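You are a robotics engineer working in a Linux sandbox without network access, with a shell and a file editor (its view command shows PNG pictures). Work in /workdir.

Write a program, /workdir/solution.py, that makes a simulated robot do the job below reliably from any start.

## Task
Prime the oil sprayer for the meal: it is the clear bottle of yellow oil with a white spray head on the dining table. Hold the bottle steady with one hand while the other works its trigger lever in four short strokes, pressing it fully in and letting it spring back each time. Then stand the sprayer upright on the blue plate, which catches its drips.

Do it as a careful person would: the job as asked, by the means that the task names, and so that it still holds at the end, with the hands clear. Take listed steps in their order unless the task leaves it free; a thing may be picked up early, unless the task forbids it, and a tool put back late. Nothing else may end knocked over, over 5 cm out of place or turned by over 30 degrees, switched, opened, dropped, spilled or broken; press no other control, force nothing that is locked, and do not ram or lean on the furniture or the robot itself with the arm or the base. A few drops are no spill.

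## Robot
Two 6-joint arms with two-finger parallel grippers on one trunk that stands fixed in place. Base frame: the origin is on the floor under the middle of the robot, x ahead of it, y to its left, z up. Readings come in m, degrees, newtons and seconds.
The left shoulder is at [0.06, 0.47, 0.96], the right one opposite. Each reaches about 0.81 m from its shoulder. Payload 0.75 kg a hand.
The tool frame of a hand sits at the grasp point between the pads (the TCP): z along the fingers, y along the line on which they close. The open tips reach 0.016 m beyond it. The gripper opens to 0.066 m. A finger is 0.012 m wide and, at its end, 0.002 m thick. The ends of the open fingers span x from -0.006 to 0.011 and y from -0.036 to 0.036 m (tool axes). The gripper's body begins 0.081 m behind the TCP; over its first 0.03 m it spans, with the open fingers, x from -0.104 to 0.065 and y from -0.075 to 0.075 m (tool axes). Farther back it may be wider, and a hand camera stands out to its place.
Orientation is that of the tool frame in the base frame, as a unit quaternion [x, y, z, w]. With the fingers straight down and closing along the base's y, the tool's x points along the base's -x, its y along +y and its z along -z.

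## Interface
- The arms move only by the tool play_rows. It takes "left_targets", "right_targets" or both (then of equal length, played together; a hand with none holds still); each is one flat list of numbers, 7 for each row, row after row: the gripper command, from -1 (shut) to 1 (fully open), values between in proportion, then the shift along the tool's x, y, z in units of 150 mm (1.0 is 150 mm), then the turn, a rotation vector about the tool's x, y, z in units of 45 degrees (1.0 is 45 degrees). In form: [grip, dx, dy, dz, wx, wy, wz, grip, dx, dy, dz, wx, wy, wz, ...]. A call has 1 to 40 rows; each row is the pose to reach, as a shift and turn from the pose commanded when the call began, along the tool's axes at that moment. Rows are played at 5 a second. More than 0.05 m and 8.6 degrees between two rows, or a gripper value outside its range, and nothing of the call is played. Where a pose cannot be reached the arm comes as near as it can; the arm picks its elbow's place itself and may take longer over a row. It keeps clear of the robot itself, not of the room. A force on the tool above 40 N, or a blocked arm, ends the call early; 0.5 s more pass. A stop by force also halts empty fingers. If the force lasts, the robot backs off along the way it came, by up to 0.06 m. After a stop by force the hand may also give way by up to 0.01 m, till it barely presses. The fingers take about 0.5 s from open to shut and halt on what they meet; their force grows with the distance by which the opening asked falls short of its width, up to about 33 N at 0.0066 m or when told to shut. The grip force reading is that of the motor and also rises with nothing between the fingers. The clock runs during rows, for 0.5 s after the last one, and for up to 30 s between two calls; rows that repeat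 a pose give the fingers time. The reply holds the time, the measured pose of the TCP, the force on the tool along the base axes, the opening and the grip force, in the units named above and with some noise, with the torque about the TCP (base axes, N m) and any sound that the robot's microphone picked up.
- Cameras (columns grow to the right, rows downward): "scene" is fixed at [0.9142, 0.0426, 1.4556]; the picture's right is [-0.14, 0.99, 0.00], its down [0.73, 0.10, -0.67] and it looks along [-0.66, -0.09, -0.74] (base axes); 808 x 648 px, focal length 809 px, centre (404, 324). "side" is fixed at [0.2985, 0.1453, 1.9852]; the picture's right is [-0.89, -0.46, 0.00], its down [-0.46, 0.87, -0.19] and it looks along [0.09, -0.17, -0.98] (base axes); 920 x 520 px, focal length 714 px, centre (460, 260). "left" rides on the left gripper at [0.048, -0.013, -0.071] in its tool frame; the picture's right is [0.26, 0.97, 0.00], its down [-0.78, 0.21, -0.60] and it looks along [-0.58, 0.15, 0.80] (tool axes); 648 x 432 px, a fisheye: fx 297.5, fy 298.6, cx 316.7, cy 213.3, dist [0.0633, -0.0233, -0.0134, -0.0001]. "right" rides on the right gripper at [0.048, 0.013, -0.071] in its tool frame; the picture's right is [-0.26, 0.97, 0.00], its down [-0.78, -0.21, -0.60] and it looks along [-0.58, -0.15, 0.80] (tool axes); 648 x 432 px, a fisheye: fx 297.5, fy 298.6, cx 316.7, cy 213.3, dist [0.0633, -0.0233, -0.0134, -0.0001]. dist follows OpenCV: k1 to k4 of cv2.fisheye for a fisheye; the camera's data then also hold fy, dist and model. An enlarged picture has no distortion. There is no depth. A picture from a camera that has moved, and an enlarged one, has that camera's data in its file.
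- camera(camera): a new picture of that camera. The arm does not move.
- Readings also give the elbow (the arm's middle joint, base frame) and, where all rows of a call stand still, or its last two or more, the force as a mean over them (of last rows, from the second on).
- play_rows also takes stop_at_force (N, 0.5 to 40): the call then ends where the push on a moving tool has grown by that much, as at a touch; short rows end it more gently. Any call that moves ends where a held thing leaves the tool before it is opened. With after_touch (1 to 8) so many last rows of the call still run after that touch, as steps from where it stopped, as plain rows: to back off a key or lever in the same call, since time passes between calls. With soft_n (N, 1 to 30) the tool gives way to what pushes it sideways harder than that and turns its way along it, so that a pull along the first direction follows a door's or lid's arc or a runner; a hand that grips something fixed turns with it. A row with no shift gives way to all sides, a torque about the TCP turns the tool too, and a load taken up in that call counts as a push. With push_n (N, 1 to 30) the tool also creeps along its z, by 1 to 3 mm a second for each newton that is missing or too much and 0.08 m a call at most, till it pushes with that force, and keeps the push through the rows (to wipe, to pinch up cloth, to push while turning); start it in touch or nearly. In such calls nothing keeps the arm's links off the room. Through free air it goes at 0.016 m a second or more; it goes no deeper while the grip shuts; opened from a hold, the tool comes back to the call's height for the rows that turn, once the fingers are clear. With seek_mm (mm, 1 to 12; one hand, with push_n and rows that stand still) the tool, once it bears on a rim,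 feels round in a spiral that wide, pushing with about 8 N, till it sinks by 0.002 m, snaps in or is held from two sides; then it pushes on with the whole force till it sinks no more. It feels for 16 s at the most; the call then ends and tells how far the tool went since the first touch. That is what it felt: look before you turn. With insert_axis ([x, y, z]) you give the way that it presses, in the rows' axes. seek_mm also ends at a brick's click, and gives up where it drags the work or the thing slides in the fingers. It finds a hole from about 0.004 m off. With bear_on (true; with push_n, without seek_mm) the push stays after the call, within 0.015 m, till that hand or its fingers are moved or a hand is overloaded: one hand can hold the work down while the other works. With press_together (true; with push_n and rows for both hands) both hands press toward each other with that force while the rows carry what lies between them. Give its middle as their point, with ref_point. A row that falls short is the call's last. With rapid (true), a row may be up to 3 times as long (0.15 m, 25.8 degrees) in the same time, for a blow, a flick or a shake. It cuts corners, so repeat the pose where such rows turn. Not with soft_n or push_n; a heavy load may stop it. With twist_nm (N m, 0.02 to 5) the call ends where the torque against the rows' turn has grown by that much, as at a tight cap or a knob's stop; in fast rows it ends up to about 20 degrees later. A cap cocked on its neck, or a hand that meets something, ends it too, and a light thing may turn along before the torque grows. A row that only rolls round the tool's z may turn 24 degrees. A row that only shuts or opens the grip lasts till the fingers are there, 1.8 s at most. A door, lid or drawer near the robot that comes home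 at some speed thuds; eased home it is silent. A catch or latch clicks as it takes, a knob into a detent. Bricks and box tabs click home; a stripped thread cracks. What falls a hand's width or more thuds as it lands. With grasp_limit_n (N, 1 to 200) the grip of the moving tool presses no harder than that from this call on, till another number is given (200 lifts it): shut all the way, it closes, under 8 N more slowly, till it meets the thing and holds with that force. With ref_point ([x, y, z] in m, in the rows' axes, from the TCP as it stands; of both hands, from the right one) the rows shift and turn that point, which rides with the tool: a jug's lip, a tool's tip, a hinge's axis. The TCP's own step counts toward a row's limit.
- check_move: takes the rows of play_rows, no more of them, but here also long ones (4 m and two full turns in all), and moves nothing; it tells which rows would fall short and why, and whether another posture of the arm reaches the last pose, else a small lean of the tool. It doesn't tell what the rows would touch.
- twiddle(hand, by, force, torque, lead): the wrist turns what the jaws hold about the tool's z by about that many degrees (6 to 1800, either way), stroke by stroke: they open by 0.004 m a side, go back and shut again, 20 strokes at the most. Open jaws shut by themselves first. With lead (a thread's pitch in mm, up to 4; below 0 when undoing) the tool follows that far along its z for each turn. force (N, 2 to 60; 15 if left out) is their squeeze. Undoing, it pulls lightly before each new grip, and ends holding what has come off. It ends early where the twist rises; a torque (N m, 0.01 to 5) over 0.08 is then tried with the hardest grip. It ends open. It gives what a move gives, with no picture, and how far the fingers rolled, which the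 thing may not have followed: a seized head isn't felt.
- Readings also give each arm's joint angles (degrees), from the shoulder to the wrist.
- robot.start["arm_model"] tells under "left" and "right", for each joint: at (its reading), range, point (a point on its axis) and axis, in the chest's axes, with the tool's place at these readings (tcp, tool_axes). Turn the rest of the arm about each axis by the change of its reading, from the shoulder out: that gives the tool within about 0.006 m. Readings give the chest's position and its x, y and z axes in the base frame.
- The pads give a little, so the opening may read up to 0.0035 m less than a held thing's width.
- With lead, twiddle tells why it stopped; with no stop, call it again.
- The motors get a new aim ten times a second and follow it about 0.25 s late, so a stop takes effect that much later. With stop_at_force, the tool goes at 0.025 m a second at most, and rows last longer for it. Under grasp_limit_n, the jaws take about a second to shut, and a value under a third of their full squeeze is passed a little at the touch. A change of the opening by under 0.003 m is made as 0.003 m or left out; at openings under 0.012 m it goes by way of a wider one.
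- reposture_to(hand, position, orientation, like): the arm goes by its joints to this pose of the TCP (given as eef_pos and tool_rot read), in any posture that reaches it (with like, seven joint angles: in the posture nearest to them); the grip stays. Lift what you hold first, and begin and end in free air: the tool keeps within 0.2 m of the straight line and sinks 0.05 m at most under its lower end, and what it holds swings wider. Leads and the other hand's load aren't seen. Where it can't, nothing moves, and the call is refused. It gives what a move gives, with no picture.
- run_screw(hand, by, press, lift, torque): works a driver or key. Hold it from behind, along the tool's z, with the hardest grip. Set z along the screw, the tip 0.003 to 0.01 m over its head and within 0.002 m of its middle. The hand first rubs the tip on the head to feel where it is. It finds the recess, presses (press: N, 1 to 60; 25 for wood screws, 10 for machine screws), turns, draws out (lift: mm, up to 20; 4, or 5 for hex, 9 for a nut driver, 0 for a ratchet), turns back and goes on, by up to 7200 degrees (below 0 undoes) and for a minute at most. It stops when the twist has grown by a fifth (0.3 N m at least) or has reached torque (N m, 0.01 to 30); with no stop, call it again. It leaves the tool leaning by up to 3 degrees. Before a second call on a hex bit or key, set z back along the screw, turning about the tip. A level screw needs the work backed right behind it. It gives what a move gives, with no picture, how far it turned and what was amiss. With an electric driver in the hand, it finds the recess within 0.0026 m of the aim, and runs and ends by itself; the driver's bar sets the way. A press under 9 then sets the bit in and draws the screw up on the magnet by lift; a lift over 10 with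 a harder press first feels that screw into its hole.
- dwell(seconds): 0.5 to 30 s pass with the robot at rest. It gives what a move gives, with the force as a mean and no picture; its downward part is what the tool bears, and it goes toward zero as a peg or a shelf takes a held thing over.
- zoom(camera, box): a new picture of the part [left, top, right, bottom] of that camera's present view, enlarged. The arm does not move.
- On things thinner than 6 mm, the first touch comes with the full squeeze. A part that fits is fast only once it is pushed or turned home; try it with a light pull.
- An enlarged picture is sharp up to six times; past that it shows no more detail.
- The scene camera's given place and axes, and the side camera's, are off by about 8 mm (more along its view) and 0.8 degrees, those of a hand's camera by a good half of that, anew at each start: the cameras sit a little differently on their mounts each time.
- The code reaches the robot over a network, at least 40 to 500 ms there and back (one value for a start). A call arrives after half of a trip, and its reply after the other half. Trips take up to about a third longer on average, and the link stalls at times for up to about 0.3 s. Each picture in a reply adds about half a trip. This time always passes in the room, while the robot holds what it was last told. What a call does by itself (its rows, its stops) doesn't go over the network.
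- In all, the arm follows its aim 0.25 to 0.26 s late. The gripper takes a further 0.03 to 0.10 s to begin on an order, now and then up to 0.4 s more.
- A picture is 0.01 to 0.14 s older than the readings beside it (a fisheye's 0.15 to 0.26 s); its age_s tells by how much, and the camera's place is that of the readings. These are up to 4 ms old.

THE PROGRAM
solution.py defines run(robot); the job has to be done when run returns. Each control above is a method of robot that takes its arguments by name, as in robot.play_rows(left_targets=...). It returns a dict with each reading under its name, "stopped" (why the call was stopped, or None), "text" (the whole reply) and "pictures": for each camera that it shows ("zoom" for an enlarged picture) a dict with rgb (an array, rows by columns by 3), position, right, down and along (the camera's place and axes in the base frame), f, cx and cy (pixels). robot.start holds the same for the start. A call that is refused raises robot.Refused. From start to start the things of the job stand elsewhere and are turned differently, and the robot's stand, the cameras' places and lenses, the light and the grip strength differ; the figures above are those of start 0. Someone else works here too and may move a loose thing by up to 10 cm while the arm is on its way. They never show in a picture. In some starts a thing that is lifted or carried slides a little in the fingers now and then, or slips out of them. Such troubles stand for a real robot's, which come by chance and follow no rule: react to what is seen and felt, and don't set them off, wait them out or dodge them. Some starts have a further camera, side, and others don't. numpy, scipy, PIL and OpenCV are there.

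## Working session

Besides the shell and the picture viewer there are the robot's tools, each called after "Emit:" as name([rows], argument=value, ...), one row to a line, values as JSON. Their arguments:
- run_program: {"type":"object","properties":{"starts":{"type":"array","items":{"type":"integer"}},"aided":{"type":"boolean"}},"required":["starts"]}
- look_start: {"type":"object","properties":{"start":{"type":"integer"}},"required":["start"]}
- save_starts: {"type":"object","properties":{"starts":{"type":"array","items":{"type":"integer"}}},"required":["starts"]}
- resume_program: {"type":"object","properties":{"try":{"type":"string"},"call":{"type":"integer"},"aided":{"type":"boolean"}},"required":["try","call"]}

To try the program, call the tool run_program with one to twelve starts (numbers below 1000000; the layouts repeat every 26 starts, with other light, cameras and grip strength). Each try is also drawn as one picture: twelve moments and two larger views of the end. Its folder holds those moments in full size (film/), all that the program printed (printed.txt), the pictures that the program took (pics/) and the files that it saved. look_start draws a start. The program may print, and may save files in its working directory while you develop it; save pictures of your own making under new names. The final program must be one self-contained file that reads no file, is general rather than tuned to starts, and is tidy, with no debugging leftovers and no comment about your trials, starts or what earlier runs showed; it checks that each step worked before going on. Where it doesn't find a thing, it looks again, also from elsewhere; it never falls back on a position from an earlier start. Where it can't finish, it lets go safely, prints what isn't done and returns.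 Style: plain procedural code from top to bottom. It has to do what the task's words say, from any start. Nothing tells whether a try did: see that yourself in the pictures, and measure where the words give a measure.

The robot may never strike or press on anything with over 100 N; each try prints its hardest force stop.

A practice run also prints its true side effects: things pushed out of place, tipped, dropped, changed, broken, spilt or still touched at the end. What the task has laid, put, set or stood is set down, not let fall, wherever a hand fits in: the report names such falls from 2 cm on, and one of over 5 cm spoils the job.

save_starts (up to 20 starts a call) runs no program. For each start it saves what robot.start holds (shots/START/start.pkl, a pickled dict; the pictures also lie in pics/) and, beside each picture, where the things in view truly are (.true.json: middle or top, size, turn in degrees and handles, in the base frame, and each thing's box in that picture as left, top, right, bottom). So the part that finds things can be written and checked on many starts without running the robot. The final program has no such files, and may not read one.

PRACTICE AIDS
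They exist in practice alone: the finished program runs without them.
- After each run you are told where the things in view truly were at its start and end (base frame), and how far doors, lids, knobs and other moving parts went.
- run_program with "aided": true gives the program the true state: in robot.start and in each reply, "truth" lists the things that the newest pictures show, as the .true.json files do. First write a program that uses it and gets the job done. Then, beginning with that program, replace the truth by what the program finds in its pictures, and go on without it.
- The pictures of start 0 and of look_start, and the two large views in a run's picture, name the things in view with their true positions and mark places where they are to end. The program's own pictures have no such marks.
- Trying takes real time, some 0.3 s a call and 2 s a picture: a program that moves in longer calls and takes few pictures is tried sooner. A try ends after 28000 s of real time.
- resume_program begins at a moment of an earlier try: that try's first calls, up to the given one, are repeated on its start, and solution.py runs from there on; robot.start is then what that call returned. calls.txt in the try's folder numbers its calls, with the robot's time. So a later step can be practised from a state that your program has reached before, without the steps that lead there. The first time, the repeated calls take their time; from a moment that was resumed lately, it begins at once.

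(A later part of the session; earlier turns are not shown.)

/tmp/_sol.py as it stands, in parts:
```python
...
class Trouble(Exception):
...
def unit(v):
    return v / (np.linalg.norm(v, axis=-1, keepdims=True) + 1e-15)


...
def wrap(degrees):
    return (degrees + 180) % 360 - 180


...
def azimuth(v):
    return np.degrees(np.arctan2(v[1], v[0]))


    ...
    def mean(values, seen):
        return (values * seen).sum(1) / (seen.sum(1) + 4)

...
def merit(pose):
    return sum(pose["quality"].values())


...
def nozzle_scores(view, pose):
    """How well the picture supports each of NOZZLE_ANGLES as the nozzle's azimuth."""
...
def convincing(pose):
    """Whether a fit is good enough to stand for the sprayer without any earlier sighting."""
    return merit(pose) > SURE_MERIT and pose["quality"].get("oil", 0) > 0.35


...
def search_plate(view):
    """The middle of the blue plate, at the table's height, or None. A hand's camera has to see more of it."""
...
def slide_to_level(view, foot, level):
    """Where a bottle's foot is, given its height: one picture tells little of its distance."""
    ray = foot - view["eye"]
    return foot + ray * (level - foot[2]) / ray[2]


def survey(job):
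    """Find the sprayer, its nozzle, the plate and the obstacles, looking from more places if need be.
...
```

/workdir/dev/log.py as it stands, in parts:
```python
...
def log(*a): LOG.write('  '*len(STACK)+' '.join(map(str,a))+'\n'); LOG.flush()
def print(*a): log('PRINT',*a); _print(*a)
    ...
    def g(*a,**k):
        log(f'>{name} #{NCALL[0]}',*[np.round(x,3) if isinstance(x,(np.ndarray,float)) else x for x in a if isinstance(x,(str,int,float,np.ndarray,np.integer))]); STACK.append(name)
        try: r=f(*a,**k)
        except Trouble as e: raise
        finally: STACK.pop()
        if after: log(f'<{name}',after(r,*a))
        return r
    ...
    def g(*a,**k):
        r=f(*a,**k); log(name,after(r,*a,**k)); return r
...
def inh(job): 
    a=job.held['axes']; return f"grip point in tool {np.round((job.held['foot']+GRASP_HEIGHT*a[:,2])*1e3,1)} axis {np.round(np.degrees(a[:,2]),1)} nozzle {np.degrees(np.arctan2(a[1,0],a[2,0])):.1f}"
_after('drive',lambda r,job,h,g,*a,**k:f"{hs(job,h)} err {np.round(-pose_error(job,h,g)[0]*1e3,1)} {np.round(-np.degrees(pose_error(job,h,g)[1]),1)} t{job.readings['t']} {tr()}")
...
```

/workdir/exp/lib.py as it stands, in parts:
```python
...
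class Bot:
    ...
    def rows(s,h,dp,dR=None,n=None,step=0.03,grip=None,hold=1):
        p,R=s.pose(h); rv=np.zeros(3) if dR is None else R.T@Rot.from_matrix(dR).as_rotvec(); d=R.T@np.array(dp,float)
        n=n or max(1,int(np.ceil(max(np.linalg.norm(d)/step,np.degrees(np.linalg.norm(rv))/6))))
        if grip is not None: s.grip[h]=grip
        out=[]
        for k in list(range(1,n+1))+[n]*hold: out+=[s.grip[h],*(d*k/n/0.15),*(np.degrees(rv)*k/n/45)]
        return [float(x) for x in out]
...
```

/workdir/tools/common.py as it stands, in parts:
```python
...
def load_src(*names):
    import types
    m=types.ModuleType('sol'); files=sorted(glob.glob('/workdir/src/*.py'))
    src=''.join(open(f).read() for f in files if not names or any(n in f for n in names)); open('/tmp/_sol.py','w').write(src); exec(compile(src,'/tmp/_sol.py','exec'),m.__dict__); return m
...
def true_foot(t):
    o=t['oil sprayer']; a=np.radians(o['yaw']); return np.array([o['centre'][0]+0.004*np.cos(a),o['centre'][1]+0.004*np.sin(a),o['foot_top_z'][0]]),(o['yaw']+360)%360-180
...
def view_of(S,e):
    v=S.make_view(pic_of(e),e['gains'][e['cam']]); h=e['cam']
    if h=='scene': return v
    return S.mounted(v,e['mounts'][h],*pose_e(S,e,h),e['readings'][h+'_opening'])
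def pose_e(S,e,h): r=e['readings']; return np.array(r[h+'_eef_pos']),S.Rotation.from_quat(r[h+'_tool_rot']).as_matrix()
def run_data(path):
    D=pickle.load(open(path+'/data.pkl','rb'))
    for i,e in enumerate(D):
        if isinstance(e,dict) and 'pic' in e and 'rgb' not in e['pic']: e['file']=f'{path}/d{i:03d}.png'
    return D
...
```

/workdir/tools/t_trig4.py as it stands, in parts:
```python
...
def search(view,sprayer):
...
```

View /tmp/a.png

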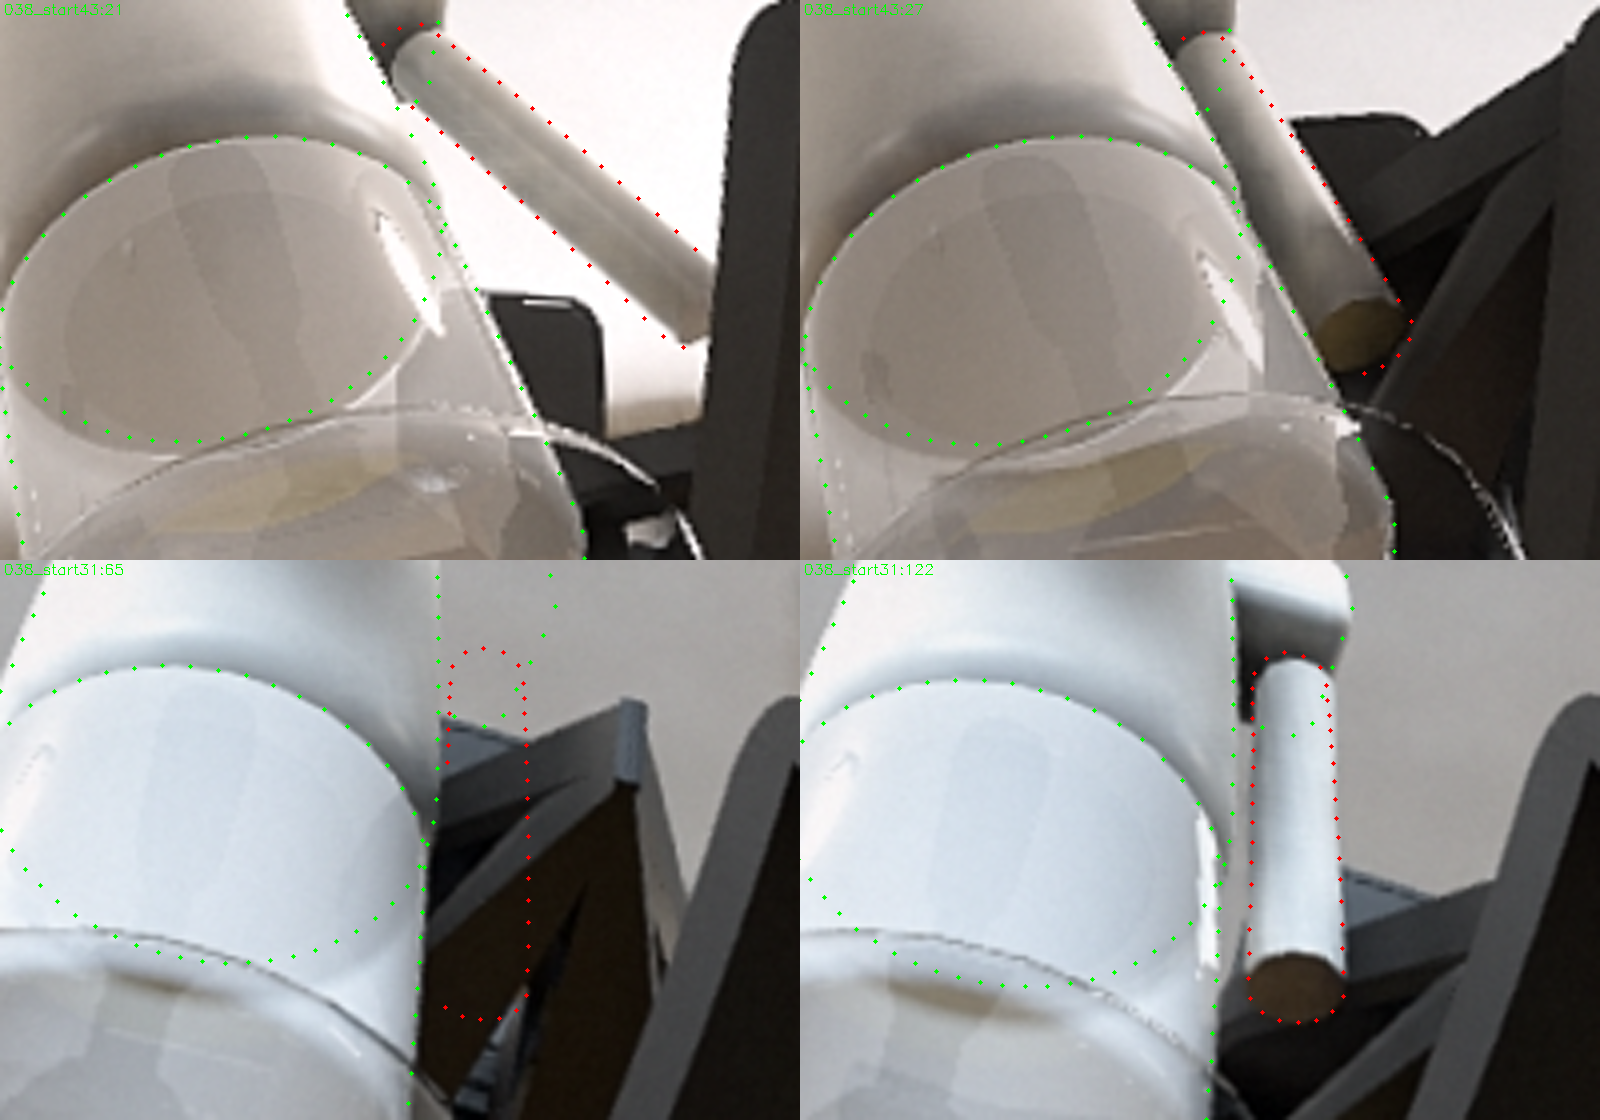

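```bash
cd /workdir; sed -n '436,492p' runs/038_start31/log.txt | grep -v "^ *fit" | sed 's/grip point in tool//; s/trig -0.0//' | cut -c1-200; echo; grep -n -B6 -A3 "finds no way" runs/038_start38/log.txt | cut -c1-220
```

```text
    drive r [ 0.377 -0.132  0.951] F[ 2  0 -2] o0.0 err [ 1.5 -0.1  0.9] [-0.1 -0.4 -0.2] t583.8 [true (0.457,-0.052,0.774) nz 175 tilt 3 ]
    travel r [ 0.37  -0.134  1.167] F[-1  0 -8] o0.0 err [-0.8 -0.1  3.2] q[23.7, 2.0, 0.0, 111.8, -72.5, -73.7, 26.8] t585.3
    set_grip r [ 0.369 -0.134  1.168] F[ 2 -1 -8] o0.0659 [true (0.457,-0.051,0.774) nz 175 tilt 3 ]
>carry #290 [0.508 0.134 0.75 ] -95
  burden 2.135 eased [ 3.2 -2.5  0. ] shoulder 52.7 -> 52.9
  hold  [-0.5  0.4 -4.1] axis [-54.9   1.5 -16.5] nozzle -89.8 z0.786 [true (0.457,-0.051,0.774) nz 176 tilt 3 ]
  burden 2.135 eased [ 15.8 -12.3   0. ] shoulder 52.7 -> 53.1
  drive l [ 0.495 -0.02   0.891] F[-6  2 -3] o0.0569 err [ 0.8 -0.5 -1.2] [-0.1  0.2  0. ] t590.9 [true (0.485,-0.021,0.775) nz 175 tilt 4 ]
  burden 2.131 eased [ 1.7 -1.1  0. ] shoulder 53.5 -> 53.5
  hold  [-0.5  0.5 -4.4] axis [-54.8   1.5 -16.7] nozzle -89.8 z0.787 [true (0.485,-0.021,0.775) nz 175 tilt 4 ]
  burden 2.131 eased [0. 0. 0.] shoulder 53.5 -> 47.1
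  drive l [0.489 0.035 0.884] F[-8  2 -6] o0.0569 err [-2.7 -1.  -7.7] [ 0.4  0.9 -0.1] t594.7 [true (0.480,0.039,0.764) nz 174 tilt 10 ]
  drive l [0.492 0.036 0.889] F[10 -5 -8] o0.0569 err [ 0.3  0.2 -3.1] [-0.  -0.  -0.1] t596.8 [true (0.483,0.040,0.769) nz 175 tilt 10 ]
  hold  [ 2.3  1.3 -3.7] axis [-51.4   3.2 -25.2] nozzle -90.5 z0.783 [true (0.483,0.040,0.769) nz 175 tilt 10 ]
  drive l [0.505 0.082 0.892] F[ 6 -3 -8] o0.0569 err [-0.2  1.6 -1.7] [0.1 0.  0.1] t601.2 [true (0.496,0.086,0.776) nz 175 tilt 4 ]
  hold  [ 1.9  0.4 -5.7] axis [-48.9   1.8 -29.9] nozzle -89.9 z0.788 [true (0.496,0.086,0.776) nz 175 tilt 4 ]
  drive l [0.52  0.124 0.893] F[ 6 -3 -7] o0.0569 err [1.  1.5 1.2] [ 0.2 -0.   0.3] t605.2 [true (0.513,0.128,0.778) nz 176 tilt 3 ]
  hold  [34.3 -1.2 19.1] axis [-47.6   2.5 -31.8] nozzle -90.2 z0.749 [true (0.513,0.128,0.778) nz 176 tilt 3 ]
PRINT Starting again: the bottle has slid in the fingers
>straighten #300
  hold  [34.3  0.3 19.7] axis [-47.3   1.4 -32.3] nozzle -89.6 z0.748 [true (0.513,0.128,0.779) nz 176 tilt 3 ]
>set_down #301
  drive l [0.52  0.125 0.888] F[-7  2 -4] o0.0569 err [-0.8  0.6  4.5] [-0.1 -0.1 -0.3] t611.6 [true (0.512,0.128,0.773) nz 175 tilt 2 ]
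  drive l [0.521 0.125 0.876] F[-9  4 -6] o0.0569 err [0.3 0.8 3. ] [-0.2 -0.3  0.4] t614.3 [true (0.513,0.128,0.762) nz 176 tilt 2 ]
  drive l [0.521 0.124 0.87 ] F[-3  0 -2] o0.0569 err [ 0.7 -0.2  6.8] [-0.2 -0.5 -0.2] t616.7 [true (0.513,0.128,0.756) nz 175 tilt 2 ]
  drive l [0.523 0.123 0.869] F[-17   6   2] o0.0569 err [ 2.5 -1.4 15.5] [-0.9 -1.   0.3] t619.4 [true (0.515,0.126,0.755) nz 176 tilt 1 ]
  drive l [0.527 0.12  0.868] F[-8  4 11] o0.0569 err [ 7.1 -3.7 24.9] [-1.8 -1.7  0.6] t622.8 [true (0.519,0.123,0.755) nz 176 tilt 1 ]
  travel l [0.527 0.12  0.868] F[-6  2  1] o0.0569 err [-0.  -0.   0.1] q[20.6, 44.9, 0.0, 77.0, -110.5, -60.4, 65.5] t623.9
  set_grip l [0.527 0.121 0.868] F[-5  1 -2] o0.0661 [true (0.518,0.124,0.755) nz 176 tilt 0 ]
>withdraw #308 left
  drive l [0.533 0.21  0.865] F[11 -2 -4] o0.0661 err [ 1.1 -0.4 -3.4] [-0.  -0.1  0.2] t629.2 [true (0.518,0.124,0.755) nz 176 tilt 0 ]
  travel l [0.574 0.204 1.055] F[-2 -1 -7] o0.0661 err [ 1.2  0.7 -1.5] q[10.5, 28.3, 0.0, 72.0, -113.8, -66.7, 58.8] t630.6
>survey #310
  travel r [ 0.299 -0.283  1.189] F[ 2  0 -7] o0.0659 err [-2.  -1.8  7.6] q[40.1, -18.9, 0.0, 86.7, -3.3, 92.7, 10.2] t634.9
  travel l [0.299 0.284 1.187] F[11 -6 11] o0.0661 err [-1.9  2.4  6. ] q[40.1, -18.9, 0.0, 86.9, -3.3, 92.6, 10.3] t639.0
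  search_sprayer [134] None
  search_sprayer [135] None
  search_sprayer [136] foot [0.5017 0.1076 0.7526] lean [0.1 2.8] nz -0.0 q [0.52, 0.68, 1.29]
  search_plate [0.492 0.134 0.75 ] 0.99 true [0.516, 0.144, 0.761]
  travel r [ 0.35  -0.298  1.183] F[-12  -7 -14] o0.0659 err [-0.2 -0.3  2.4] q[29.0, -3.3, 0.0, 70.0, 2.8, 107.6, -29.6] t644.0
  travel l [0.351 0.298 1.183] F[-13   5 -14] o0.0661 err [0.2 0.5 2.1] q[29.0, -3.2, 0.0, 69.9, 2.9, 107.7, -29.8] t645.5
  search_sprayer [137] foot [0.5223 0.1808 0.7478] lean [1.3 1.2] nz -0.0 q [0.42, 0.61, 1.08]
  search_sprayer [138] foot [0.5319 0.2007 0.7184] lean [ -2.2 -10.2] nz -0.1 q [0.52, 0.44, 1.24]
  search_sprayer [139] foot [0.4969 0.1067 0.7512] lean [1.6 2.8] nz -0.0 q [0.39, 0.75, 1.29]
  search_plate None 0.99 true [0.516, 0.144, 0.761]
  search_plate [0.51  0.206 0.75 ] 0.99 true [0.516, 0.144, 0.761]
<survey foot [0.521 0.178 0.75 ] nz 172 plate [0.51  0.206 0.75 ] obst 173 [true (0.518,0.124,0.755) nz 176 tilt 0 ]

101-  drive l [ 0.397 -0.095  0.96 ] F[-6  4  0] o0.0 err [-0.8 -0.7 -0.1] [-0.1 -0.2 -0.2] t138.8 [true (0.483,-0.102,0.792) nz 155 tilt 4 trig -0.0]
102-  travel l [ 0.397 -0.095  0.96 ] F[-1  1  0] o0.0 err [ 0.  -0.1  0.1] q[43.7, 49.8, 0.0, 62.3, -89.6, -61.5, 62.1] t139.8
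103-  >stroke #71 left 1.0
104-    trigger_angle 19.968641846199358 grip point in tool [ 1.9  0.1 -0.8] axis [-54.1  -0.2 -18.8] nozzle 77.3 [true (0.485,-0.101,0.795) nz 154 tilt 2 trig 20.0] [35] push 12.0 F [11.0, 12.0] o0.0585 
105-  trigger_angle 1.6363192465218221 grip point in tool [ 3.   0.1 -1.3] axis [-52.4  -0.3 -23.1] nozzle 79.0 [true (0.482,-0.102,0.792) nz 155 tilt 6 trig -0.0] [36] push 12.0 F [2.0, 6.0] o0.0585 
106-  drive l [ 0.397 -0.098  0.961] F[-7  6  0] o0.0 err [-2.1 -0.9 -0.5] [ 0.4  0.7 -0.3] t148.5 [true (0.483,-0.102,0.792) nz 155 tilt 6 trig -0.0]
107:PRINT Starting again: the left arm finds no way: it found no way there; nothing moved
108->withdraw #76 left
109-  drive l [ 0.381 -0.093  0.955] F[ 12 -11  -4] o0.0 err [-1.6 -0.4 -5.3] [-0.   0.1 -0.4] t151.0 [true (0.483,-0.102,0.792) nz 155 tilt 6 trig -0.0]
110-  drive l [ 0.408 -0.006  0.956] F[-8  5 -3] o0.0 err [-1.4  0.1 -4.8] [ 0.5  0.5 -0. ] t154.5 [true (0.483,-0.102,0.792) nz 155 tilt 6 trig -0.0]
```

```bash
cd /workdir; cat > tools/t_z.py <<'EOF'
# believed against true height of the held bottle, and the true height while crossing the rim
import sys,re,glob; sys.path.insert(0,'/workdir/tools')
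from common import *
np.set_printoptions(suppress=True,linewidth=200,precision=3)
A=[]
for r in sys.argv[1:]:
    plate=None; hand=None; rows=[]; cross=[]; g=None; pos=None
    for l in open(r+'/log.txt'):
        l=l.strip()
        m=re.match(r'search_plate .* true \[(\S+), (\S+),',l)
        if m: plate=np.array([float(m[1]),float(m[2])])
        m=re.match(r'>grasp #\d+ (\w)\w+ (\S+)',l)
        if m: hand=m[1]; g=None
        m=re.match(r'(?:drive|set_grip) (\w) \[\s*(\S+)\s+(\S+)\s+(\S+)\s*\].*true \((\S+),(\S+),(\S+)\)',l)
        if m and m[1]==hand:
            pos=np.array([float(m[k]) for k in(2,3,4)]); t=np.array([float(m[k]) for k in(5,6,7)])
            if plate is not None and .07<np.linalg.norm(t[:2]-plate)<.135 and g is not None and t[2]>.756 and float(re.search(r' o(\S+)',l)[1])<.06: cross.append(t[2])
        if l.startswith('<grasp'): g=pos; z0=float(re.search(r'true \(\S+,\S+,(\S+)\)',l)[1])
        m=re.match(r'hold .* z(\S+) \[true \((\S+),(\S+),(\S+)\)',l)
        if m and g is not None and float(m[1])>.775:
            sh=np.array([.06,.47*(1 if hand=='l' else -1)])
            rows.append((float(m[4])-float(m[1]),np.linalg.norm(pos[:2]-sh),np.linalg.norm(g[:2]-sh),z0,float(m[1])))
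    if rows:
        R=np.array(rows); A+=rows; print(r.split('/')[-1],'err',np.round(np.percentile(R[:,0],[0,50,100])*1e3),'over rim',np.round((np.percentile(cross,[0,100])-.771)*1e3) if cross else '')
A=np.array(A); print('all',A[:,0].mean(),A[:,0].std(),'believed',A[:,4].mean(),A[:,4].std())
X=np.c_[np.ones(len(A)),A[:,1]-A[:,2],A[:,1]-.6,A[:,3]-.75]; c=np.linalg.lstsq(X,A[:,0],rcond=None)[0]; print(c,(A[:,0]-X@c).std())
EOF
python3 tools/t_z.py runs/035_* runs/036_* runs/038_*
```

```text
035_start0 err [-6.  0.  3.] over rim [17. 24.]
035_start1 err [-2.  5. 22.] over rim [15. 17.]
035_start10 err [-17.  -5.   0.] over rim [16. 16.]
035_start12 err [-5.  4. 12.] over rim [11. 25.]
035_start13 err [-2.  0.  6.] over rim [15. 16.]
035_start2 err [-2.  6. 11.] over rim [23. 27.]
035_start3 err [-8. -6. -1.] over rim [10. 13.]
035_start4 err [-2. -1.  0.] over rim [17. 19.]
035_start5 err [-9. -4.  1.] over rim [14. 14.]
035_start6 err [-1.  0.  4.] over rim [19. 20.]
035_start8 err [-12.  -5.  -1.] over rim [13. 13.]
035_start9 err [-1.  7.  8.] over rim 
036_start0 err [-5. -3.  0.] over rim [12. 18.]
036_start1 err [-1.  5. 23.] over rim [23. 23.]
036_start13 err [-3. -1.  0.] over rim [15. 15.]
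036_start14 err [-1. -1.  1.] over rim [20. 20.]
036_start16 err [-4. -1.  9.] over rim [19. 19.]
036_start18 err [-3.  1.  4.] over rim [17. 19.]
036_start19 err [-2.  0.  5.] over rim [19. 24.]
036_start20 err [-7. -3.  0.] over rim [14. 20.]
036_start21 err [-3.  0.  2.] over rim [17. 21.]
036_start22 err [-12.  -1.   0.] over rim [16. 16.]
036_start8 err [-6. -3.  0.] over rim [14. 22.]
036_start9 err [-6.  2.  9.] over rim [18. 19.]
038_start29 err [-8. -6.  0.] over rim [12. 15.]
038_start30 err [-2. -1.  0.] over rim [15. 18.]
038_start31 err [-14.  -3.   4.] over rim [-7. -2.]
038_start32 err [-10.  -7.   0.] over rim [9. 9.]
038_start33 err [-5. -1.  1.] over rim [14. 18.]
038_start36 err [-17.  -5.   0.] over rim [14. 14.]
038_start37 err [-9.  4. 18.] over rim [16. 17.]
038_start38 err [-4.  2.  6.] over rim [20. 20.]
038_start41 err [-1.  6. 11.] over rim [26. 27.]
038_start43 err [-19.  -6.   4.] over rim [-8. 10.]
038_start49 err [-1.  5.  6.] over rim [23. 24.]
038_start50 err [-13.  -8.  -1.] over rim [10. 10.]
all -0.00015492957746478887 0.006034578499870316 believed 0.7881267605633804 0.0026626238116542913
[-0.001  0.029 -0.028  1.554] 0.005193665310410351
```

```bash
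cd /workdir; export OMP_NUM_THREADS=1 OPENBLAS_NUM_THREADS=1; cat > tools/t_noz.py <<'EOF'
# nozzle scores in the pictures of every grasp
import sys; sys.path.insert(0,'/workdir/tools')
from common import *
from multiprocessing import Pool
S=load_src()
def one(r):
    D=run_data(r); out=[]; g=[]
    for i,e in enumerate(D):
        if e['tag']=='grasp' and e['cam']!='scene' and e.get('fits'):
            v=view_of(S,e); F=e['fits'][0]['result'] if e['holder'] is None else max((f['result'] for f in e['fits']),key=S.merit)
            g.append((i,S.nozzle_scores(v,F)))
            if e['holder']:
                out.append(dict(run=r,pics=g,nz=true_foot(e['truth'])[1],dirn=S.azimuth(pose_e(S,e,e['cam'])[1][:,2]),expected=S.azimuth(e['fits'][0]['start']['axes'][:,0]))); g=[]
        elif e['tag']!='grasp': g=[]
    return out
with Pool(2) as p: R=sum(p.map(one,sorted(glob.glob('/workdir/runs/03[1-68]_start*'))),[])
pickle.dump(R,open('/workdir/exp/noz.pkl','wb'))
EOF
timeout 570 python3 tools/t_noz.py; cat > /tmp/t.py <<'EOF'
import sys; sys.path.insert(0,'/workdir/tools')
from common import *
S=load_src(); R=pickle.load(open('/workdir/exp/noz.pkl','rb')); N=S.NOZZLE_ANGLES
print(len(R))
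for g in sorted(R,key=lambda g:abs(S.wrap(g['nz']-g['dirn']))):
    sk=S.wrap(g['nz']-g['dirn']); s=g['pics'][-1][1]; tot=sum(p[1] for p in g['pics']); f=g['pics'][0][1]
    e=lambda s:S.wrap(N[s.argmax()]-g['nz'])
    if s.max()<9 or abs(e(s))>8 or abs(S.wrap(g['expected']-g['nz']))>25: print(g['run'][14:],f"skew {sk:.0f} survey {S.wrap(g['expected']-g['nz']):.0f} | last {s.max():.1f} {e(s):.0f} | first {f.max():.1f} {e(f):.0f} | sum {tot.max():.1f} {e(tot):.0f} | at exp {s[np.abs(S.wrap(N-g['expected']))<10].max():.1f}")
print(np.percentile([g['pics'][-1][1].max() for g in R if abs(abs(S.wrap(g['nz']-g['dirn']))-90)<18],[0,5,50,100]))
EOF
python3 /tmp/t.py
```

```text
multiprocessing.pool.RemoteTraceback: 
"""
Traceback (most recent call last):
  File "/workdir/tools/t_noz.py", line 7, in one
    D=run_data(r); out=[]; g=[]
  File "/workdir/tools/common.py", line 59, in run_data
    D=pickle.load(open(path+'/data.pkl','rb'))
                  ~~~~^^^^^^^^^^^^^^^^^^^^^^^
FileNotFoundError: [Errno 2] No such file or directory: '/workdir/runs/033_start17/data.pkl'
"""

The above exception was the direct cause of the following exception:

Traceback (most recent call last):
  File "/workdir/tools/t_noz.py", line 16, in <module>
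    with Pool(2) as p: R=sum(p.map(one,sorted(glob.glob('/workdir/runs/03[1-68]_start*'))),[])
                             ~~~~~^^^^^^^^^^^^^^^^^^^^^^^^^^^^^^^^^^^^^^^^^^^^^^^^^^^^^^^^
FileNotFoundError: [Errno 2] No such file or directory: '/workdir/runs/033_start17/data.pkl'
Traceback (most recent call last):
  File "/tmp/t.py", line 3, in <module>
    S=load_src(); R=pickle.load(open('/workdir/exp/noz.pkl','rb')); N=S.NOZZLE_ANGLES
                                ~~~~^^^^^^^^^^^^^^^^^^^^^^^^^^^^^
FileNotFoundError: [Errno 2] No such file or directory: '/workdir/exp/noz.pkl'
```

```bash
cd /workdir; export OMP_NUM_THREADS=1 OPENBLAS_NUM_THREADS=1; sed -i "s#sorted(glob.glob('/workdir/runs/03\[1-68\]_start\*'))#[f[:-9] for f in sorted(glob.glob('/workdir/runs/03[1-68]_start*/data.pkl'))]#" tools/t_noz.py; timeout 570 python3 tools/t_noz.py 2>&1 | tail -3; python3 /tmp/t.py
```

```text
184
036_start18 skew 8 survey -3 | last 0.7 25 | first 0.8 137 | sum 0.5 17 | at exp 0.0
031_start11 skew 11 survey -3 | last 0.7 -63 | first 0.9 -51 | sum 1.5 -51 | at exp 0.0
038_start37 skew 11 survey 1 | last 0.0 169 | first 1.9 -55 | sum 2.6 -55 | at exp 0.0
032_start11 skew 11 survey -3 | last 0.9 -63 | first 1.7 -51 | sum 2.3 -51 | at exp 0.0
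034_start11 skew 11 survey -3 | last 0.0 169 | first 1.4 -51 | sum 2.0 -51 | at exp 0.0
031_start15 skew -15 survey -1 | last 0.0 -37 | first 2.2 -21 | sum 2.2 -21 | at exp 0.0
034_start15 skew -15 survey -1 | last 0.1 -37 | first 3.2 -21 | sum 3.2 -21 | at exp 0.0
038_start41 skew -15 survey -1 | last 0.0 -145 | first 3.2 -33 | sum 1.7 -21 | at exp 0.0
032_start15 skew -15 survey -1 | last 0.3 -37 | first 3.0 -21 | sum 3.0 -21 | at exp 0.0
035_start10 skew -17 survey 2 | last 0.9 50 | first 2.5 -42 | sum 0.7 34 | at exp 0.0
031_start2 skew 18 survey 1 | last 0.0 177 | first 1.2 -51 | sum 1.1 -47 | at exp 0.0
036_start20 skew -19 survey 1 | last 2.1 -15 | first 5.3 157 | sum 1.9 -7 | at exp 0.0
032_start7 skew -22 survey -2 | last 0.0 -138 | first 6.0 -22 | sum 3.2 -18 | at exp 0.0
038_start37 skew -22 survey -64 | last 0.6 -12 | first 0.9 -20 | sum 0.0 -4 | at exp -11.8
031_start5 skew -23 survey -0 | last 0.6 -32 | first 2.8 -24 | sum 2.4 -16 | at exp 0.0
035_start5 skew -23 survey -0 | last 0.9 -32 | first 2.0 -20 | sum 2.4 -16 | at exp 0.0
032_start7 skew -23 survey 0 | last 0.1 -28 | first 1.4 -16 | sum 1.4 -16 | at exp 0.0
034_start7 skew -24 survey -0 | last 0.0 -136 | first 7.6 -24 | sum 3.2 -16 | at exp 0.0
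034_start7 skew -27 survey 2 | last 0.4 -26 | first 4.4 -62 | sum 1.5 -10 | at exp 0.0
038_start33 skew -27 survey -2 | last 0.1 -26 | first 3.9 126 | sum 2.2 -10 | at exp 0.0
036_start20 skew -33 survey 4 | last 0.6 -4 | first 12.6 -4 | sum 23.9 0 | at exp 0.6
038_start31 skew 39 survey -127 | last 0.0 161 | first 7.8 -3 | sum 9.0 1 | at exp -12.0
038_start31 skew -43 survey -0 | last 0.0 -152 | first 5.5 -20 | sum 33.2 -4 | at exp 0.0
036_start16 skew 56 survey -15 | last 9.1 9 | first 5.2 -11 | sum 40.5 -11 | at exp 7.5
038_start49 skew -58 survey 0 | last 4.8 4 | first 23.1 -4 | sum 76.8 0 | at exp 4.8
036_start19 skew -61 survey 0 | last 2.3 4 | first 19.9 0 | sum 56.5 0 | at exp 2.3
038_start37 skew -70 survey 24 | last 3.3 0 | first 3.0 88 | sum 3.0 88 | at exp 1.0
038_start32 skew -83 survey -5 | last 1.2 135 | first 18.3 -1 | sum 57.7 -1 | at exp -0.7
035_start9 skew -85 survey -3 | last 7.7 -3 | first 12.0 1 | sum 42.9 -3 | at exp 7.7
038_start32 skew -86 survey -3 | last 2.4 5 | first 16.7 1 | sum 61.1 1 | at exp 2.4
036_start16 skew 87 survey 4 | last 9.6 16 | first 21.1 4 | sum 96.5 8 | at exp 9.1
036_start9 skew -87 survey -1 | last 4.0 -13 | first 7.7 -1 | sum 56.5 -1 | at exp 2.8
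035_start9 skew -88 survey -4 | last 7.2 -4 | first 16.5 12 | sum 43.7 0 | at exp 7.2
031_start2 skew -88 survey 0 | last 5.1 16 | first 0.9 52 | sum 10.1 0 | at exp 1.5
031_start2 skew -88 survey 0 | last 4.8 16 | first 0.9 52 | sum 10.3 0 | at exp 3.1
038_start32 skew -88 survey -1 | last 1.6 7 | first 13.8 3 | sum 62.8 3 | at exp 1.6
038_start43 skew 90 survey -1 | last 7.5 -1 | first 22.5 11 | sum 77.6 3 | at exp 7.5
035_start2 skew -90 survey 2 | last 5.2 18 | first 4.0 50 | sum 10.5 2 | at exp 1.3
032_start9 skew -90 survey -2 | last 7.1 -2 | first 18.3 -2 | sum 51.0 -2 | at exp 7.1
036_start22 skew -90 survey -2 | last 3.7 -6 | first 7.1 -2 | sum 53.3 -2 | at exp 3.7
031_start22 skew -90 survey -2 | last 5.2 -6 | first 6.3 -2 | sum 75.3 -2 | at exp 5.2
038_start43 skew -90 survey -1 | last 19.1 -9 | first 26.3 -9 | sum 143.2 -9 | at exp 19.1
036_start16 skew 90 survey 1 | last 11.3 9 | first 21.2 5 | sum 83.3 9 | at exp 11.3
035_start9 skew -91 survey 2 | last 7.5 -6 | first 12.6 -2 | sum 44.6 -2 | at exp 7.5
036_start16 skew 92 survey 1 | last 12.0 9 | first 19.8 5 | sum 81.5 9 | at exp 12.0
038_start37 skew -93 survey 3 | last 10.4 -9 | first 1.2 115 | sum 60.3 -5 | at exp 8.9
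032_start9 skew -94 survey 3 | last 2.7 -21 | first 12.8 3 | sum 42.7 -1 | at exp -4.4
038_start38 skew 94 survey -2 | last 12.0 10 | first 10.1 6 | sum 142.7 6 | at exp 11.9
031_start22 skew -97 survey 5 | last 8.0 -3 | first 7.9 -3 | sum 83.9 -3 | at exp 8.0
035_start1 skew -99 survey 2 | last 8.0 -6 | first 8.9 -6 | sum 65.0 -6 | at exp 8.0
035_start1 skew -115 survey -26 | last 3.8 -6 | first 9.6 2 | sum 56.2 -6 | at exp -1.1
038_start31 skew -119 survey 2 | last 5.7 -6 | first 26.8 -10 | sum 138.3 -2 | at exp 5.7
035_start9 skew -119 survey -0 | last 2.9 -12 | first 19.1 0 | sum 62.6 -4 | at exp 1.2
032_start15 skew 123 survey -2 | last 8.7 6 | first 3.9 -162 | sum 58.2 2 | at exp 8.7
038_start37 skew -128 survey 19 | last 8.8 -9 | first 4.9 -1 | sum 50.9 -1 | at exp -6.9
032_start15 skew 133 survey 0 | last 4.8 12 | first 17.6 0 | sum 95.4 4 | at exp 3.7
035_start5 skew -134 survey 1 | last 2.8 -11 | first 22.8 5 | sum 56.8 1 | at exp 1.3
036_start1 skew -134 survey 1 | last 0.7 85 | first 20.3 1 | sum 42.2 -3 | at exp 0.0
038_start32 skew 135 survey -7 | last 3.2 -3 | first 22.2 -7 | sum 96.8 -3 | at exp 3.2
035_start1 skew -135 survey 2 | last 1.1 82 | first 20.2 2 | sum 38.8 -2 | at exp -0.2
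032_start15 skew 137 survey -0 | last 2.8 12 | first 22.2 4 | sum 59.5 4 | at exp 0.9
036_start13 skew -138 survey 2 | last 0.1 -2 | first 15.9 6 | sum 6.2 2 | at exp 0.1
035_start13 skew -138 survey -2 | last 0.0 -62 | first 16.2 6 | sum 3.4 2 | at exp 0.0
035_start9 skew -138 survey -0 | last 1.1 -4 | first 1.3 164 | sum 59.4 -4 | at exp 1.1
036_start9 skew -139 survey -0 | last 2.3 -12 | first 2.1 164 | sum 29.9 -4 | at exp 1.4
032_start9 skew -140 survey 1 | last 1.9 -11 | first 14.0 9 | sum 39.6 -3 | at exp 1.5
036_start21 skew 142 survey 0 | last 1.8 0 | first 21.9 -4 | sum 66.7 0 | at exp 1.8
031_start21 skew 143 survey -1 | last 1.7 -1 | first 21.7 -5 | sum 65.9 -1 | at exp 1.7
032_start15 skew 144 survey -3 | last 0.2 9 | first 24.9 -3 | sum 59.1 1 | at exp -0.6
032_start15 skew 148 survey 0 | last 0.0 12 | first 20.2 4 | sum 61.4 4 | at exp 0.0
032_start15 skew 151 survey 1 | last 0.4 1 | first 23.8 -3 | sum 43.4 1 | at exp 0.4
032_start9 skew -156 survey -2 | last 0.2 -166 | first 10.2 -2 | sum 44.0 -2 | at exp 0.0
032_start15 skew 158 survey -1 | last 0.7 151 | first 15.0 7 | sum 75.5 3 | at exp 0.0
035_start9 skew -162 survey -0 | last 0.4 -160 | first 12.2 4 | sum 30.0 0 | at exp 0.0
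032_start15 skew -163 survey -0 | last 0.0 8 | first 11.3 0 | sum 8.2 0 | at exp 0.0
032_start15 skew 163 survey 0 | last 0.5 144 | first 8.7 4 | sum 27.0 4 | at exp 0.0
032_start15 skew 164 survey -1 | last 0.0 11 | first 10.0 3 | sum 25.7 3 | at exp 0.0
032_start15 skew 165 survey -2 | last 0.4 142 | first 10.0 6 | sum 24.3 2 | at exp 0.0
032_start17 skew -166 survey 0 | last 0.6 -164 | first 10.8 4 | sum 25.5 -4 | at exp 0.0
032_start15 skew -167 survey 0 | last 0.0 12 | first 9.5 0 | sum 15.1 -16 | at exp 0.0
035_start13 skew -169 survey 2 | last 0.1 134 | first 15.7 -10 | sum 47.3 2 | at exp 0.0
034_start17 skew -170 survey 4 | last 0.0 -28 | first 8.7 4 | sum 20.2 -4 | at exp 0.0
036_start16 skew 171 survey -3 | last 0.0 45 | first 15.9 5 | sum 38.3 5 | at exp 0.0
032_start15 skew -178 survey 0 | last 0.7 124 | first 9.1 -8 | sum 24.1 -8 | at exp 0.0
032_start15 skew 179 survey 0 | last 0.8 128 | first 6.7 -4 | sum 12.3 0 | at exp 0.0
032_start15 skew -180 survey 2 | last 0.4 126 | first 8.3 -10 | sum 17.5 -10 | at exp 0.0
[ 1.22125612  4.53264712 15.08070685 23.50593393]
```

```bash
cd /workdir; export OMP_NUM_THREADS=1 OPENBLAS_NUM_THREADS=1; cat > tools/t_survey.py <<'EOF'
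# per survey picture: fit, plate, nozzle scores, with the truth
import sys; sys.path.insert(0,'/workdir/tools')
from common import *
from multiprocessing import Pool
S=load_src()
def one(r):
    D=run_data(r); out=[]; g=[]; last=None
    for i,e in enumerate(D):
        if e['tag'].endswith('survey'):
            if last is None or i!=last+1: g=[]; out.append((r,g))
            last=i; fits=[f['result'] for f in e.get('fits',[]) if S.convincing(f['result'])]
            if not fits or 'side plate' not in e['truth']: continue
            F=max(fits,key=S.merit); v=view_of(S,e); level=e['fits'][0]['start']['foot'][2]
            g.append(dict(i=i,cam=e['cam'],holder=e['holder'],fit=F,level=level,eye=v['eye'],plate=S.search_plate(v),scores=S.nozzle_scores(v,F),truth=e['truth']))
    return out
with Pool(2) as p: R=sum(p.map(one,[f[:-9] for f in sorted(glob.glob('/workdir/runs/03[568]_start*/data.pkl'))]),[])
pickle.dump(R,open('/workdir/exp/survey.pkl','wb'))
EOF
timeout 570 python3 tools/t_survey.py; cat > /tmp/t.py <<'EOF'
import sys; sys.path.insert(0,'/workdir/tools')
from common import *
np.set_printoptions(suppress=True,linewidth=200)
S=load_src(); R=pickle.load(open('/workdir/exp/survey.pkl','rb')); N=S.NOZZLE_ANGLES; n=0;M=[]
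for r,g in R:
    if not g or g[0]['holder']: continue
    f,nz=true_foot(g[0]['truth']); g=[p for p in g if np.linalg.norm(p['fit']['foot']-f)<.13]
    if not g: continue
    s=sum(p['scores'] for p in g); e=S.wrap(N[s.argmax()]-nz); n+=1; M.append(s.max())
    if abs(e)>12: print(r[14:],g[0]['i'],''.join(p['cam'][0] for p in g),f"nz {nz:.0f} err {e:.0f} max {s.max():.1f} at truth {s[np.abs(S.wrap(N-nz))<8].max():.1f} lead {s.max()-s[np.abs(S.wrap(N-N[s.argmax()]))>30].max():.1f}")
print(n,np.percentile(M,[5,25,50,75,95]))
print('offset errors (mm) of foot - plate, bottle near the plate')
E={'s':[],'h':[]}
for r,g in R:
    line=''; big=False
    for p in g:
        f,nz=true_foot(p['truth']); P=np.array(p['truth']['side plate']['centre'])
        if p['plate'] is None or np.linalg.norm((f-P)[:2])>.06 or np.linalg.norm(p['fit']['foot']-f)>.13 or p['truth']['oil sprayer'].get('tilt',0)>20: continue
        foot=S.slide_to_level(p,p['fit']['foot'],p['level']); e=((foot-p['plate'])-(f-P))[:2]; E['s' if p['cam']=='scene' else 'h'].append(e)
        ray=S.unit(foot-p['eye']); line+=f" | {p['cam'][0]} {np.round(e*1e3)} el {np.degrees(np.arcsin(-ray[2])):.0f} az {S.azimuth(ray):.0f} m{S.merit(p['fit']):.1f} lv{(p['level']-f[2])*1e3:.0f}"; big|=p['cam']=='scene' and np.linalg.norm(e)>.016
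    if big: print(r[14:],g[0]['i'],'H' if g[0]['holder'] else 'S',line[:170])
for k,e in E.items(): print(k,len(e),np.round(np.percentile(np.linalg.norm(e,axis=1),[25,50,75,95,100])*1e3))
EOF
python3 /tmp/t.py
```

```text
035_start1 110 lsr nz -174 err -26 max 19.1 at truth 3.1 lead 13.8
035_start10 121 rll nz -177 err 25 max 25.4 at truth 17.2 lead 22.9
035_start12 65 srl nz 167 err -51 max 2.8 at truth 0.5 lead 2.3
035_start4 57 sl nz 141 err -25 max 11.1 at truth 7.1 lead 0.1
035_start9 79 rrrrrr nz -48 err 52 max 7.6 at truth -59.0 lead 0.7
035_start9 100 rrrrr nz -48 err -96 max 5.0 at truth -60.5 lead 0.4
035_start9 120 rrrrr nz -48 err 52 max 5.8 at truth -55.7 lead 10.9
035_start9 140 rr nz -48 err 64 max 1.9 at truth -28.6 lead 3.1
035_start9 152 rr nz -48 err -96 max 4.4 at truth -29.9 lead 2.2
035_start9 164 rrrrrr nz -48 err -96 max 31.2 at truth -57.2 lead 22.3
035_start9 185 rrrrrr nz -48 err 52 max 6.2 at truth -57.7 lead 11.9
036_start14 46 lll nz -6 err -46 max -3.1 at truth -26.6 lead 0.8
036_start21 60 rll nz 174 err 38 max 33.5 at truth 16.7 lead 16.8
038_start31 40 sr nz 19 err -127 max 13.4 at truth -0.9 lead 10.9
038_start37 66 srl nz 4 err -64 max 3.9 at truth -3.4 lead 2.5
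038_start37 92 sr nz -117 err 17 max 13.7 at truth 13.2 lead 10.3
038_start37 161 sr nz -117 err 17 max 15.8 at truth 10.2 lead 12.5
038_start37 172 sr nz -117 err 17 max 2.8 at truth 0.4 lead 3.5
038_start37 218 s nz -176 err -24 max 5.5 at truth 0.0 lead 1.4
038_start43 71 lrl nz 8 err -64 max -7.8 at truth -50.8 lead 5.4
038_start43 82 ll nz 8 err -88 max -5.3 at truth -34.5 lead 1.0
038_start43 93 lrl nz 8 err -68 max -8.4 at truth -49.8 lead 1.8
038_start43 104 lrl nz 8 err 64 max -10.9 at truth -48.9 lead 0.8
038_start43 115 lrl nz 8 err 64 max -8.3 at truth -48.2 lead 0.9
038_start43 126 lrl nz 8 err -68 max -9.7 at truth -49.2 lead 2.1
038_start43 137 lrl nz 8 err -64 max -8.7 at truth -46.3 lead 1.8
038_start43 148 lrl nz 8 err -68 max -7.4 at truth -49.9 lead 0.0
038_start43 159 lrl nz 8 err -64 max -8.4 at truth -49.9 lead 0.3
162 [-6.10207465 14.35014407 25.13177013 40.71492025 52.28176655]
offset errors (mm) of foot - plate, bottle near the plate
035_start12 42 H  | s [-7. 23.] el 35 az 111 m2.1 lv-11 | l [ 8. -5.] el 49 az -42 m2.6 lv-11
035_start2 15 H  | s [-21.   5.] el 41 az -178 m3.3 lv-11 | l [12. -9.] el 48 az -44 m3.2 lv-11
035_start4 57 S  | s [ 5. 22.] el 35 az 75 m2.1 lv-5 | l [ 1. -6.] el 52 az -43 m2.7 lv-5
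036_start18 66 S  | s [-12.  14.] el 39 az 133 m3.1 lv-5 | l [ 26. -13.] el 56 az -29 m2.5 lv-5
036_start9 48 S  | s [-11.  14.] el 34 az 131 m3.0 lv-5 | l [ 4. -8.] el 59 az -40 m2.5 lv-5
036_start9 60 H  | s [-10.  13.] el 34 az 130 m3.1 lv-5
036_start9 81 S  | s [-12.  15.] el 35 az 131 m3.0 lv-5 | l [ 3. -7.] el 57 az -41 m2.6 lv-5
038_start33 58 S  | s [-9. 18.] el 33 az 113 m2.7 lv-5 | l [ 5. -3.] el 52 az -33 m3.1 lv-5
038_start37 66 S  | s [-0. 20.] el 37 az 89 m2.4 lv-5 | l [ 12. -13.] el 52 az -42 m2.7 lv-5
038_start37 81 H  | s [-8. 42.] el 35 az 89 m3.3 lv-18
038_start37 86 H  | s [-6. 33.] el 36 az 89 m3.4 lv-18
038_start37 92 S  | s [-5. 21.] el 38 az 89 m2.6 lv-4
038_start37 103 S  | s [-5. 24.] el 38 az 89 m2.6 lv-4
038_start37 115 S  | s [-2. 17.] el 38 az 90 m2.6 lv-5
038_start37 128 S  | s [-5. 16.] el 38 az 90 m2.7 lv-5
038_start37 149 S  | s [-6. 19.] el 38 az 89 m2.7 lv-5
038_start37 161 S  | s [-11.  32.] el 38 az 90 m2.7 lv-4 | r [ 8. 19.] el 52 az 53 m2.9 lv-4
038_start37 172 S  | s [-12.  15.] el 38 az 90 m2.4 lv-4
038_start37 199 H  | s [ 0. 30.] el 36 az 89 m3.0 lv-9
038_start37 214 H  | s [-2. 24.] el 36 az 89 m3.1 lv-9
038_start37 218 S  | s [ 0. 24.] el 38 az 89 m2.5 lv-5
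s 93 [ 6.  8. 15. 24. 43.]
h 91 [ 8. 11. 18. 36. 49.]
```

```bash
cd /workdir; cat > /tmp/t.py <<'EOF'
import sys; sys.path.insert(0,'/workdir/tools')
from common import *
np.set_printoptions(suppress=True,linewidth=200,precision=1)
S=load_src(); R=pickle.load(open('/workdir/exp/survey.pkl','rb'))
A={}
for r,g in R:
    for p in g:
        f,nz=true_foot(p['truth']); P=np.array(p['truth']['side plate']['centre'])
        if p['plate'] is None or np.linalg.norm(p['fit']['foot']-f)>.13 or p['truth']['oil sprayer'].get('tilt',0)>3: continue
        foot=S.slide_to_level(p,p['fit']['foot'],f[2]); ray=S.unit(foot-p['eye']); h=S.unit(ray*[1,1,0]); c=np.cross(S.UP,h); el=np.degrees(np.arcsin(-ray[2]))
        near=np.linalg.norm((f-P)[:2])<.06
        A.setdefault((p['cam']=='scene',bool(near),bool(p['holder'])),[]).append([el,(foot-f)@h*1e3,(p['plate']-P)@h*1e3,((foot-f)-(p['plate']-P))@h*1e3,((foot-f)-(p['plate']-P))@c*1e3,(p['level']-f[2])*1e3])
print('scene near held: el, foot along, plate along, offset along, across, level err')
for k,a in sorted(A.items()): a=np.array(a); print(k,len(a),np.median(a,0),a.std(0))
a=np.array(A[True,True,True]+A[True,True,False])
for lo,hi in((25,38),(38,45),(45,52),(52,90)): m=(a[:,0]>=lo)&(a[:,0]<hi); print(lo,m.sum(),np.median(a[m],0),a[m].std(0))
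EOF
python3 /tmp/t.py
```

```text
scene near held: el, foot along, plate along, offset along, across, level err
(False, False, False) 79 [ 51.6  -9.9 -12.3   5.3   3.1   0. ] [ 6.4 20.5 19.  10.2  8.7  0. ]
(False, False, True) 17 [45.  -5.8 -6.8  0.7  3.7  0.9] [ 3.  12.7 10.7  8.2  9.9  4.7]
(False, True, False) 52 [52.4  9.5  0.3  8.2  0.1 -5. ] [ 4.1 18.2 14.7  8.8  3.3  0. ]
(False, True, True) 35 [49.3  1.9 -7.7  6.3  1.2  0.7] [ 2.5 17.5 17.5 12.5  4.5  6.7]
(True, False, False) 91 [43.7  0.4 -0.6  0.6  0.5  0. ] [ 8.6 12.8 11.1  4.6  2.4  0. ]
(True, False, True) 40 [41.8  0.1 -0.6  1.3 -0.5 -0.4] [ 7.7 14.8 12.4  4.6  3.2  5.7]
(True, True, False) 38 [47.3  4.4 -1.2  3.5  0.1 -5. ] [ 7.6 15.9 14.3  4.3  1.6  0. ]
(True, True, True) 46 [48.4  5.1 -0.4  4.4 -0.2 -2.6] [ 7.3 16.8 15.2  4.5  3.8  7.5]
25 16 [35.5 27.4 14.5 11.7  0.4 -5. ] [ 1.6 14.6 13.2  3.9  3.3  4.9]
38 14 [42.9  3.5 -1.8  5.  -1.8 -5. ] [ 1.5 16.6 16.   2.4  1.9  1.9]
45 25 [48.   5.5  1.4  3.8 -0.1 -4. ] [ 2.  14.6 14.6  3.1  3.1  7.5]
52 29 [54.6 -4.3 -7.2  2.2  1.1 -5. ] [ 2.2 11.6 11.6  2.   2.6  3.3]
```

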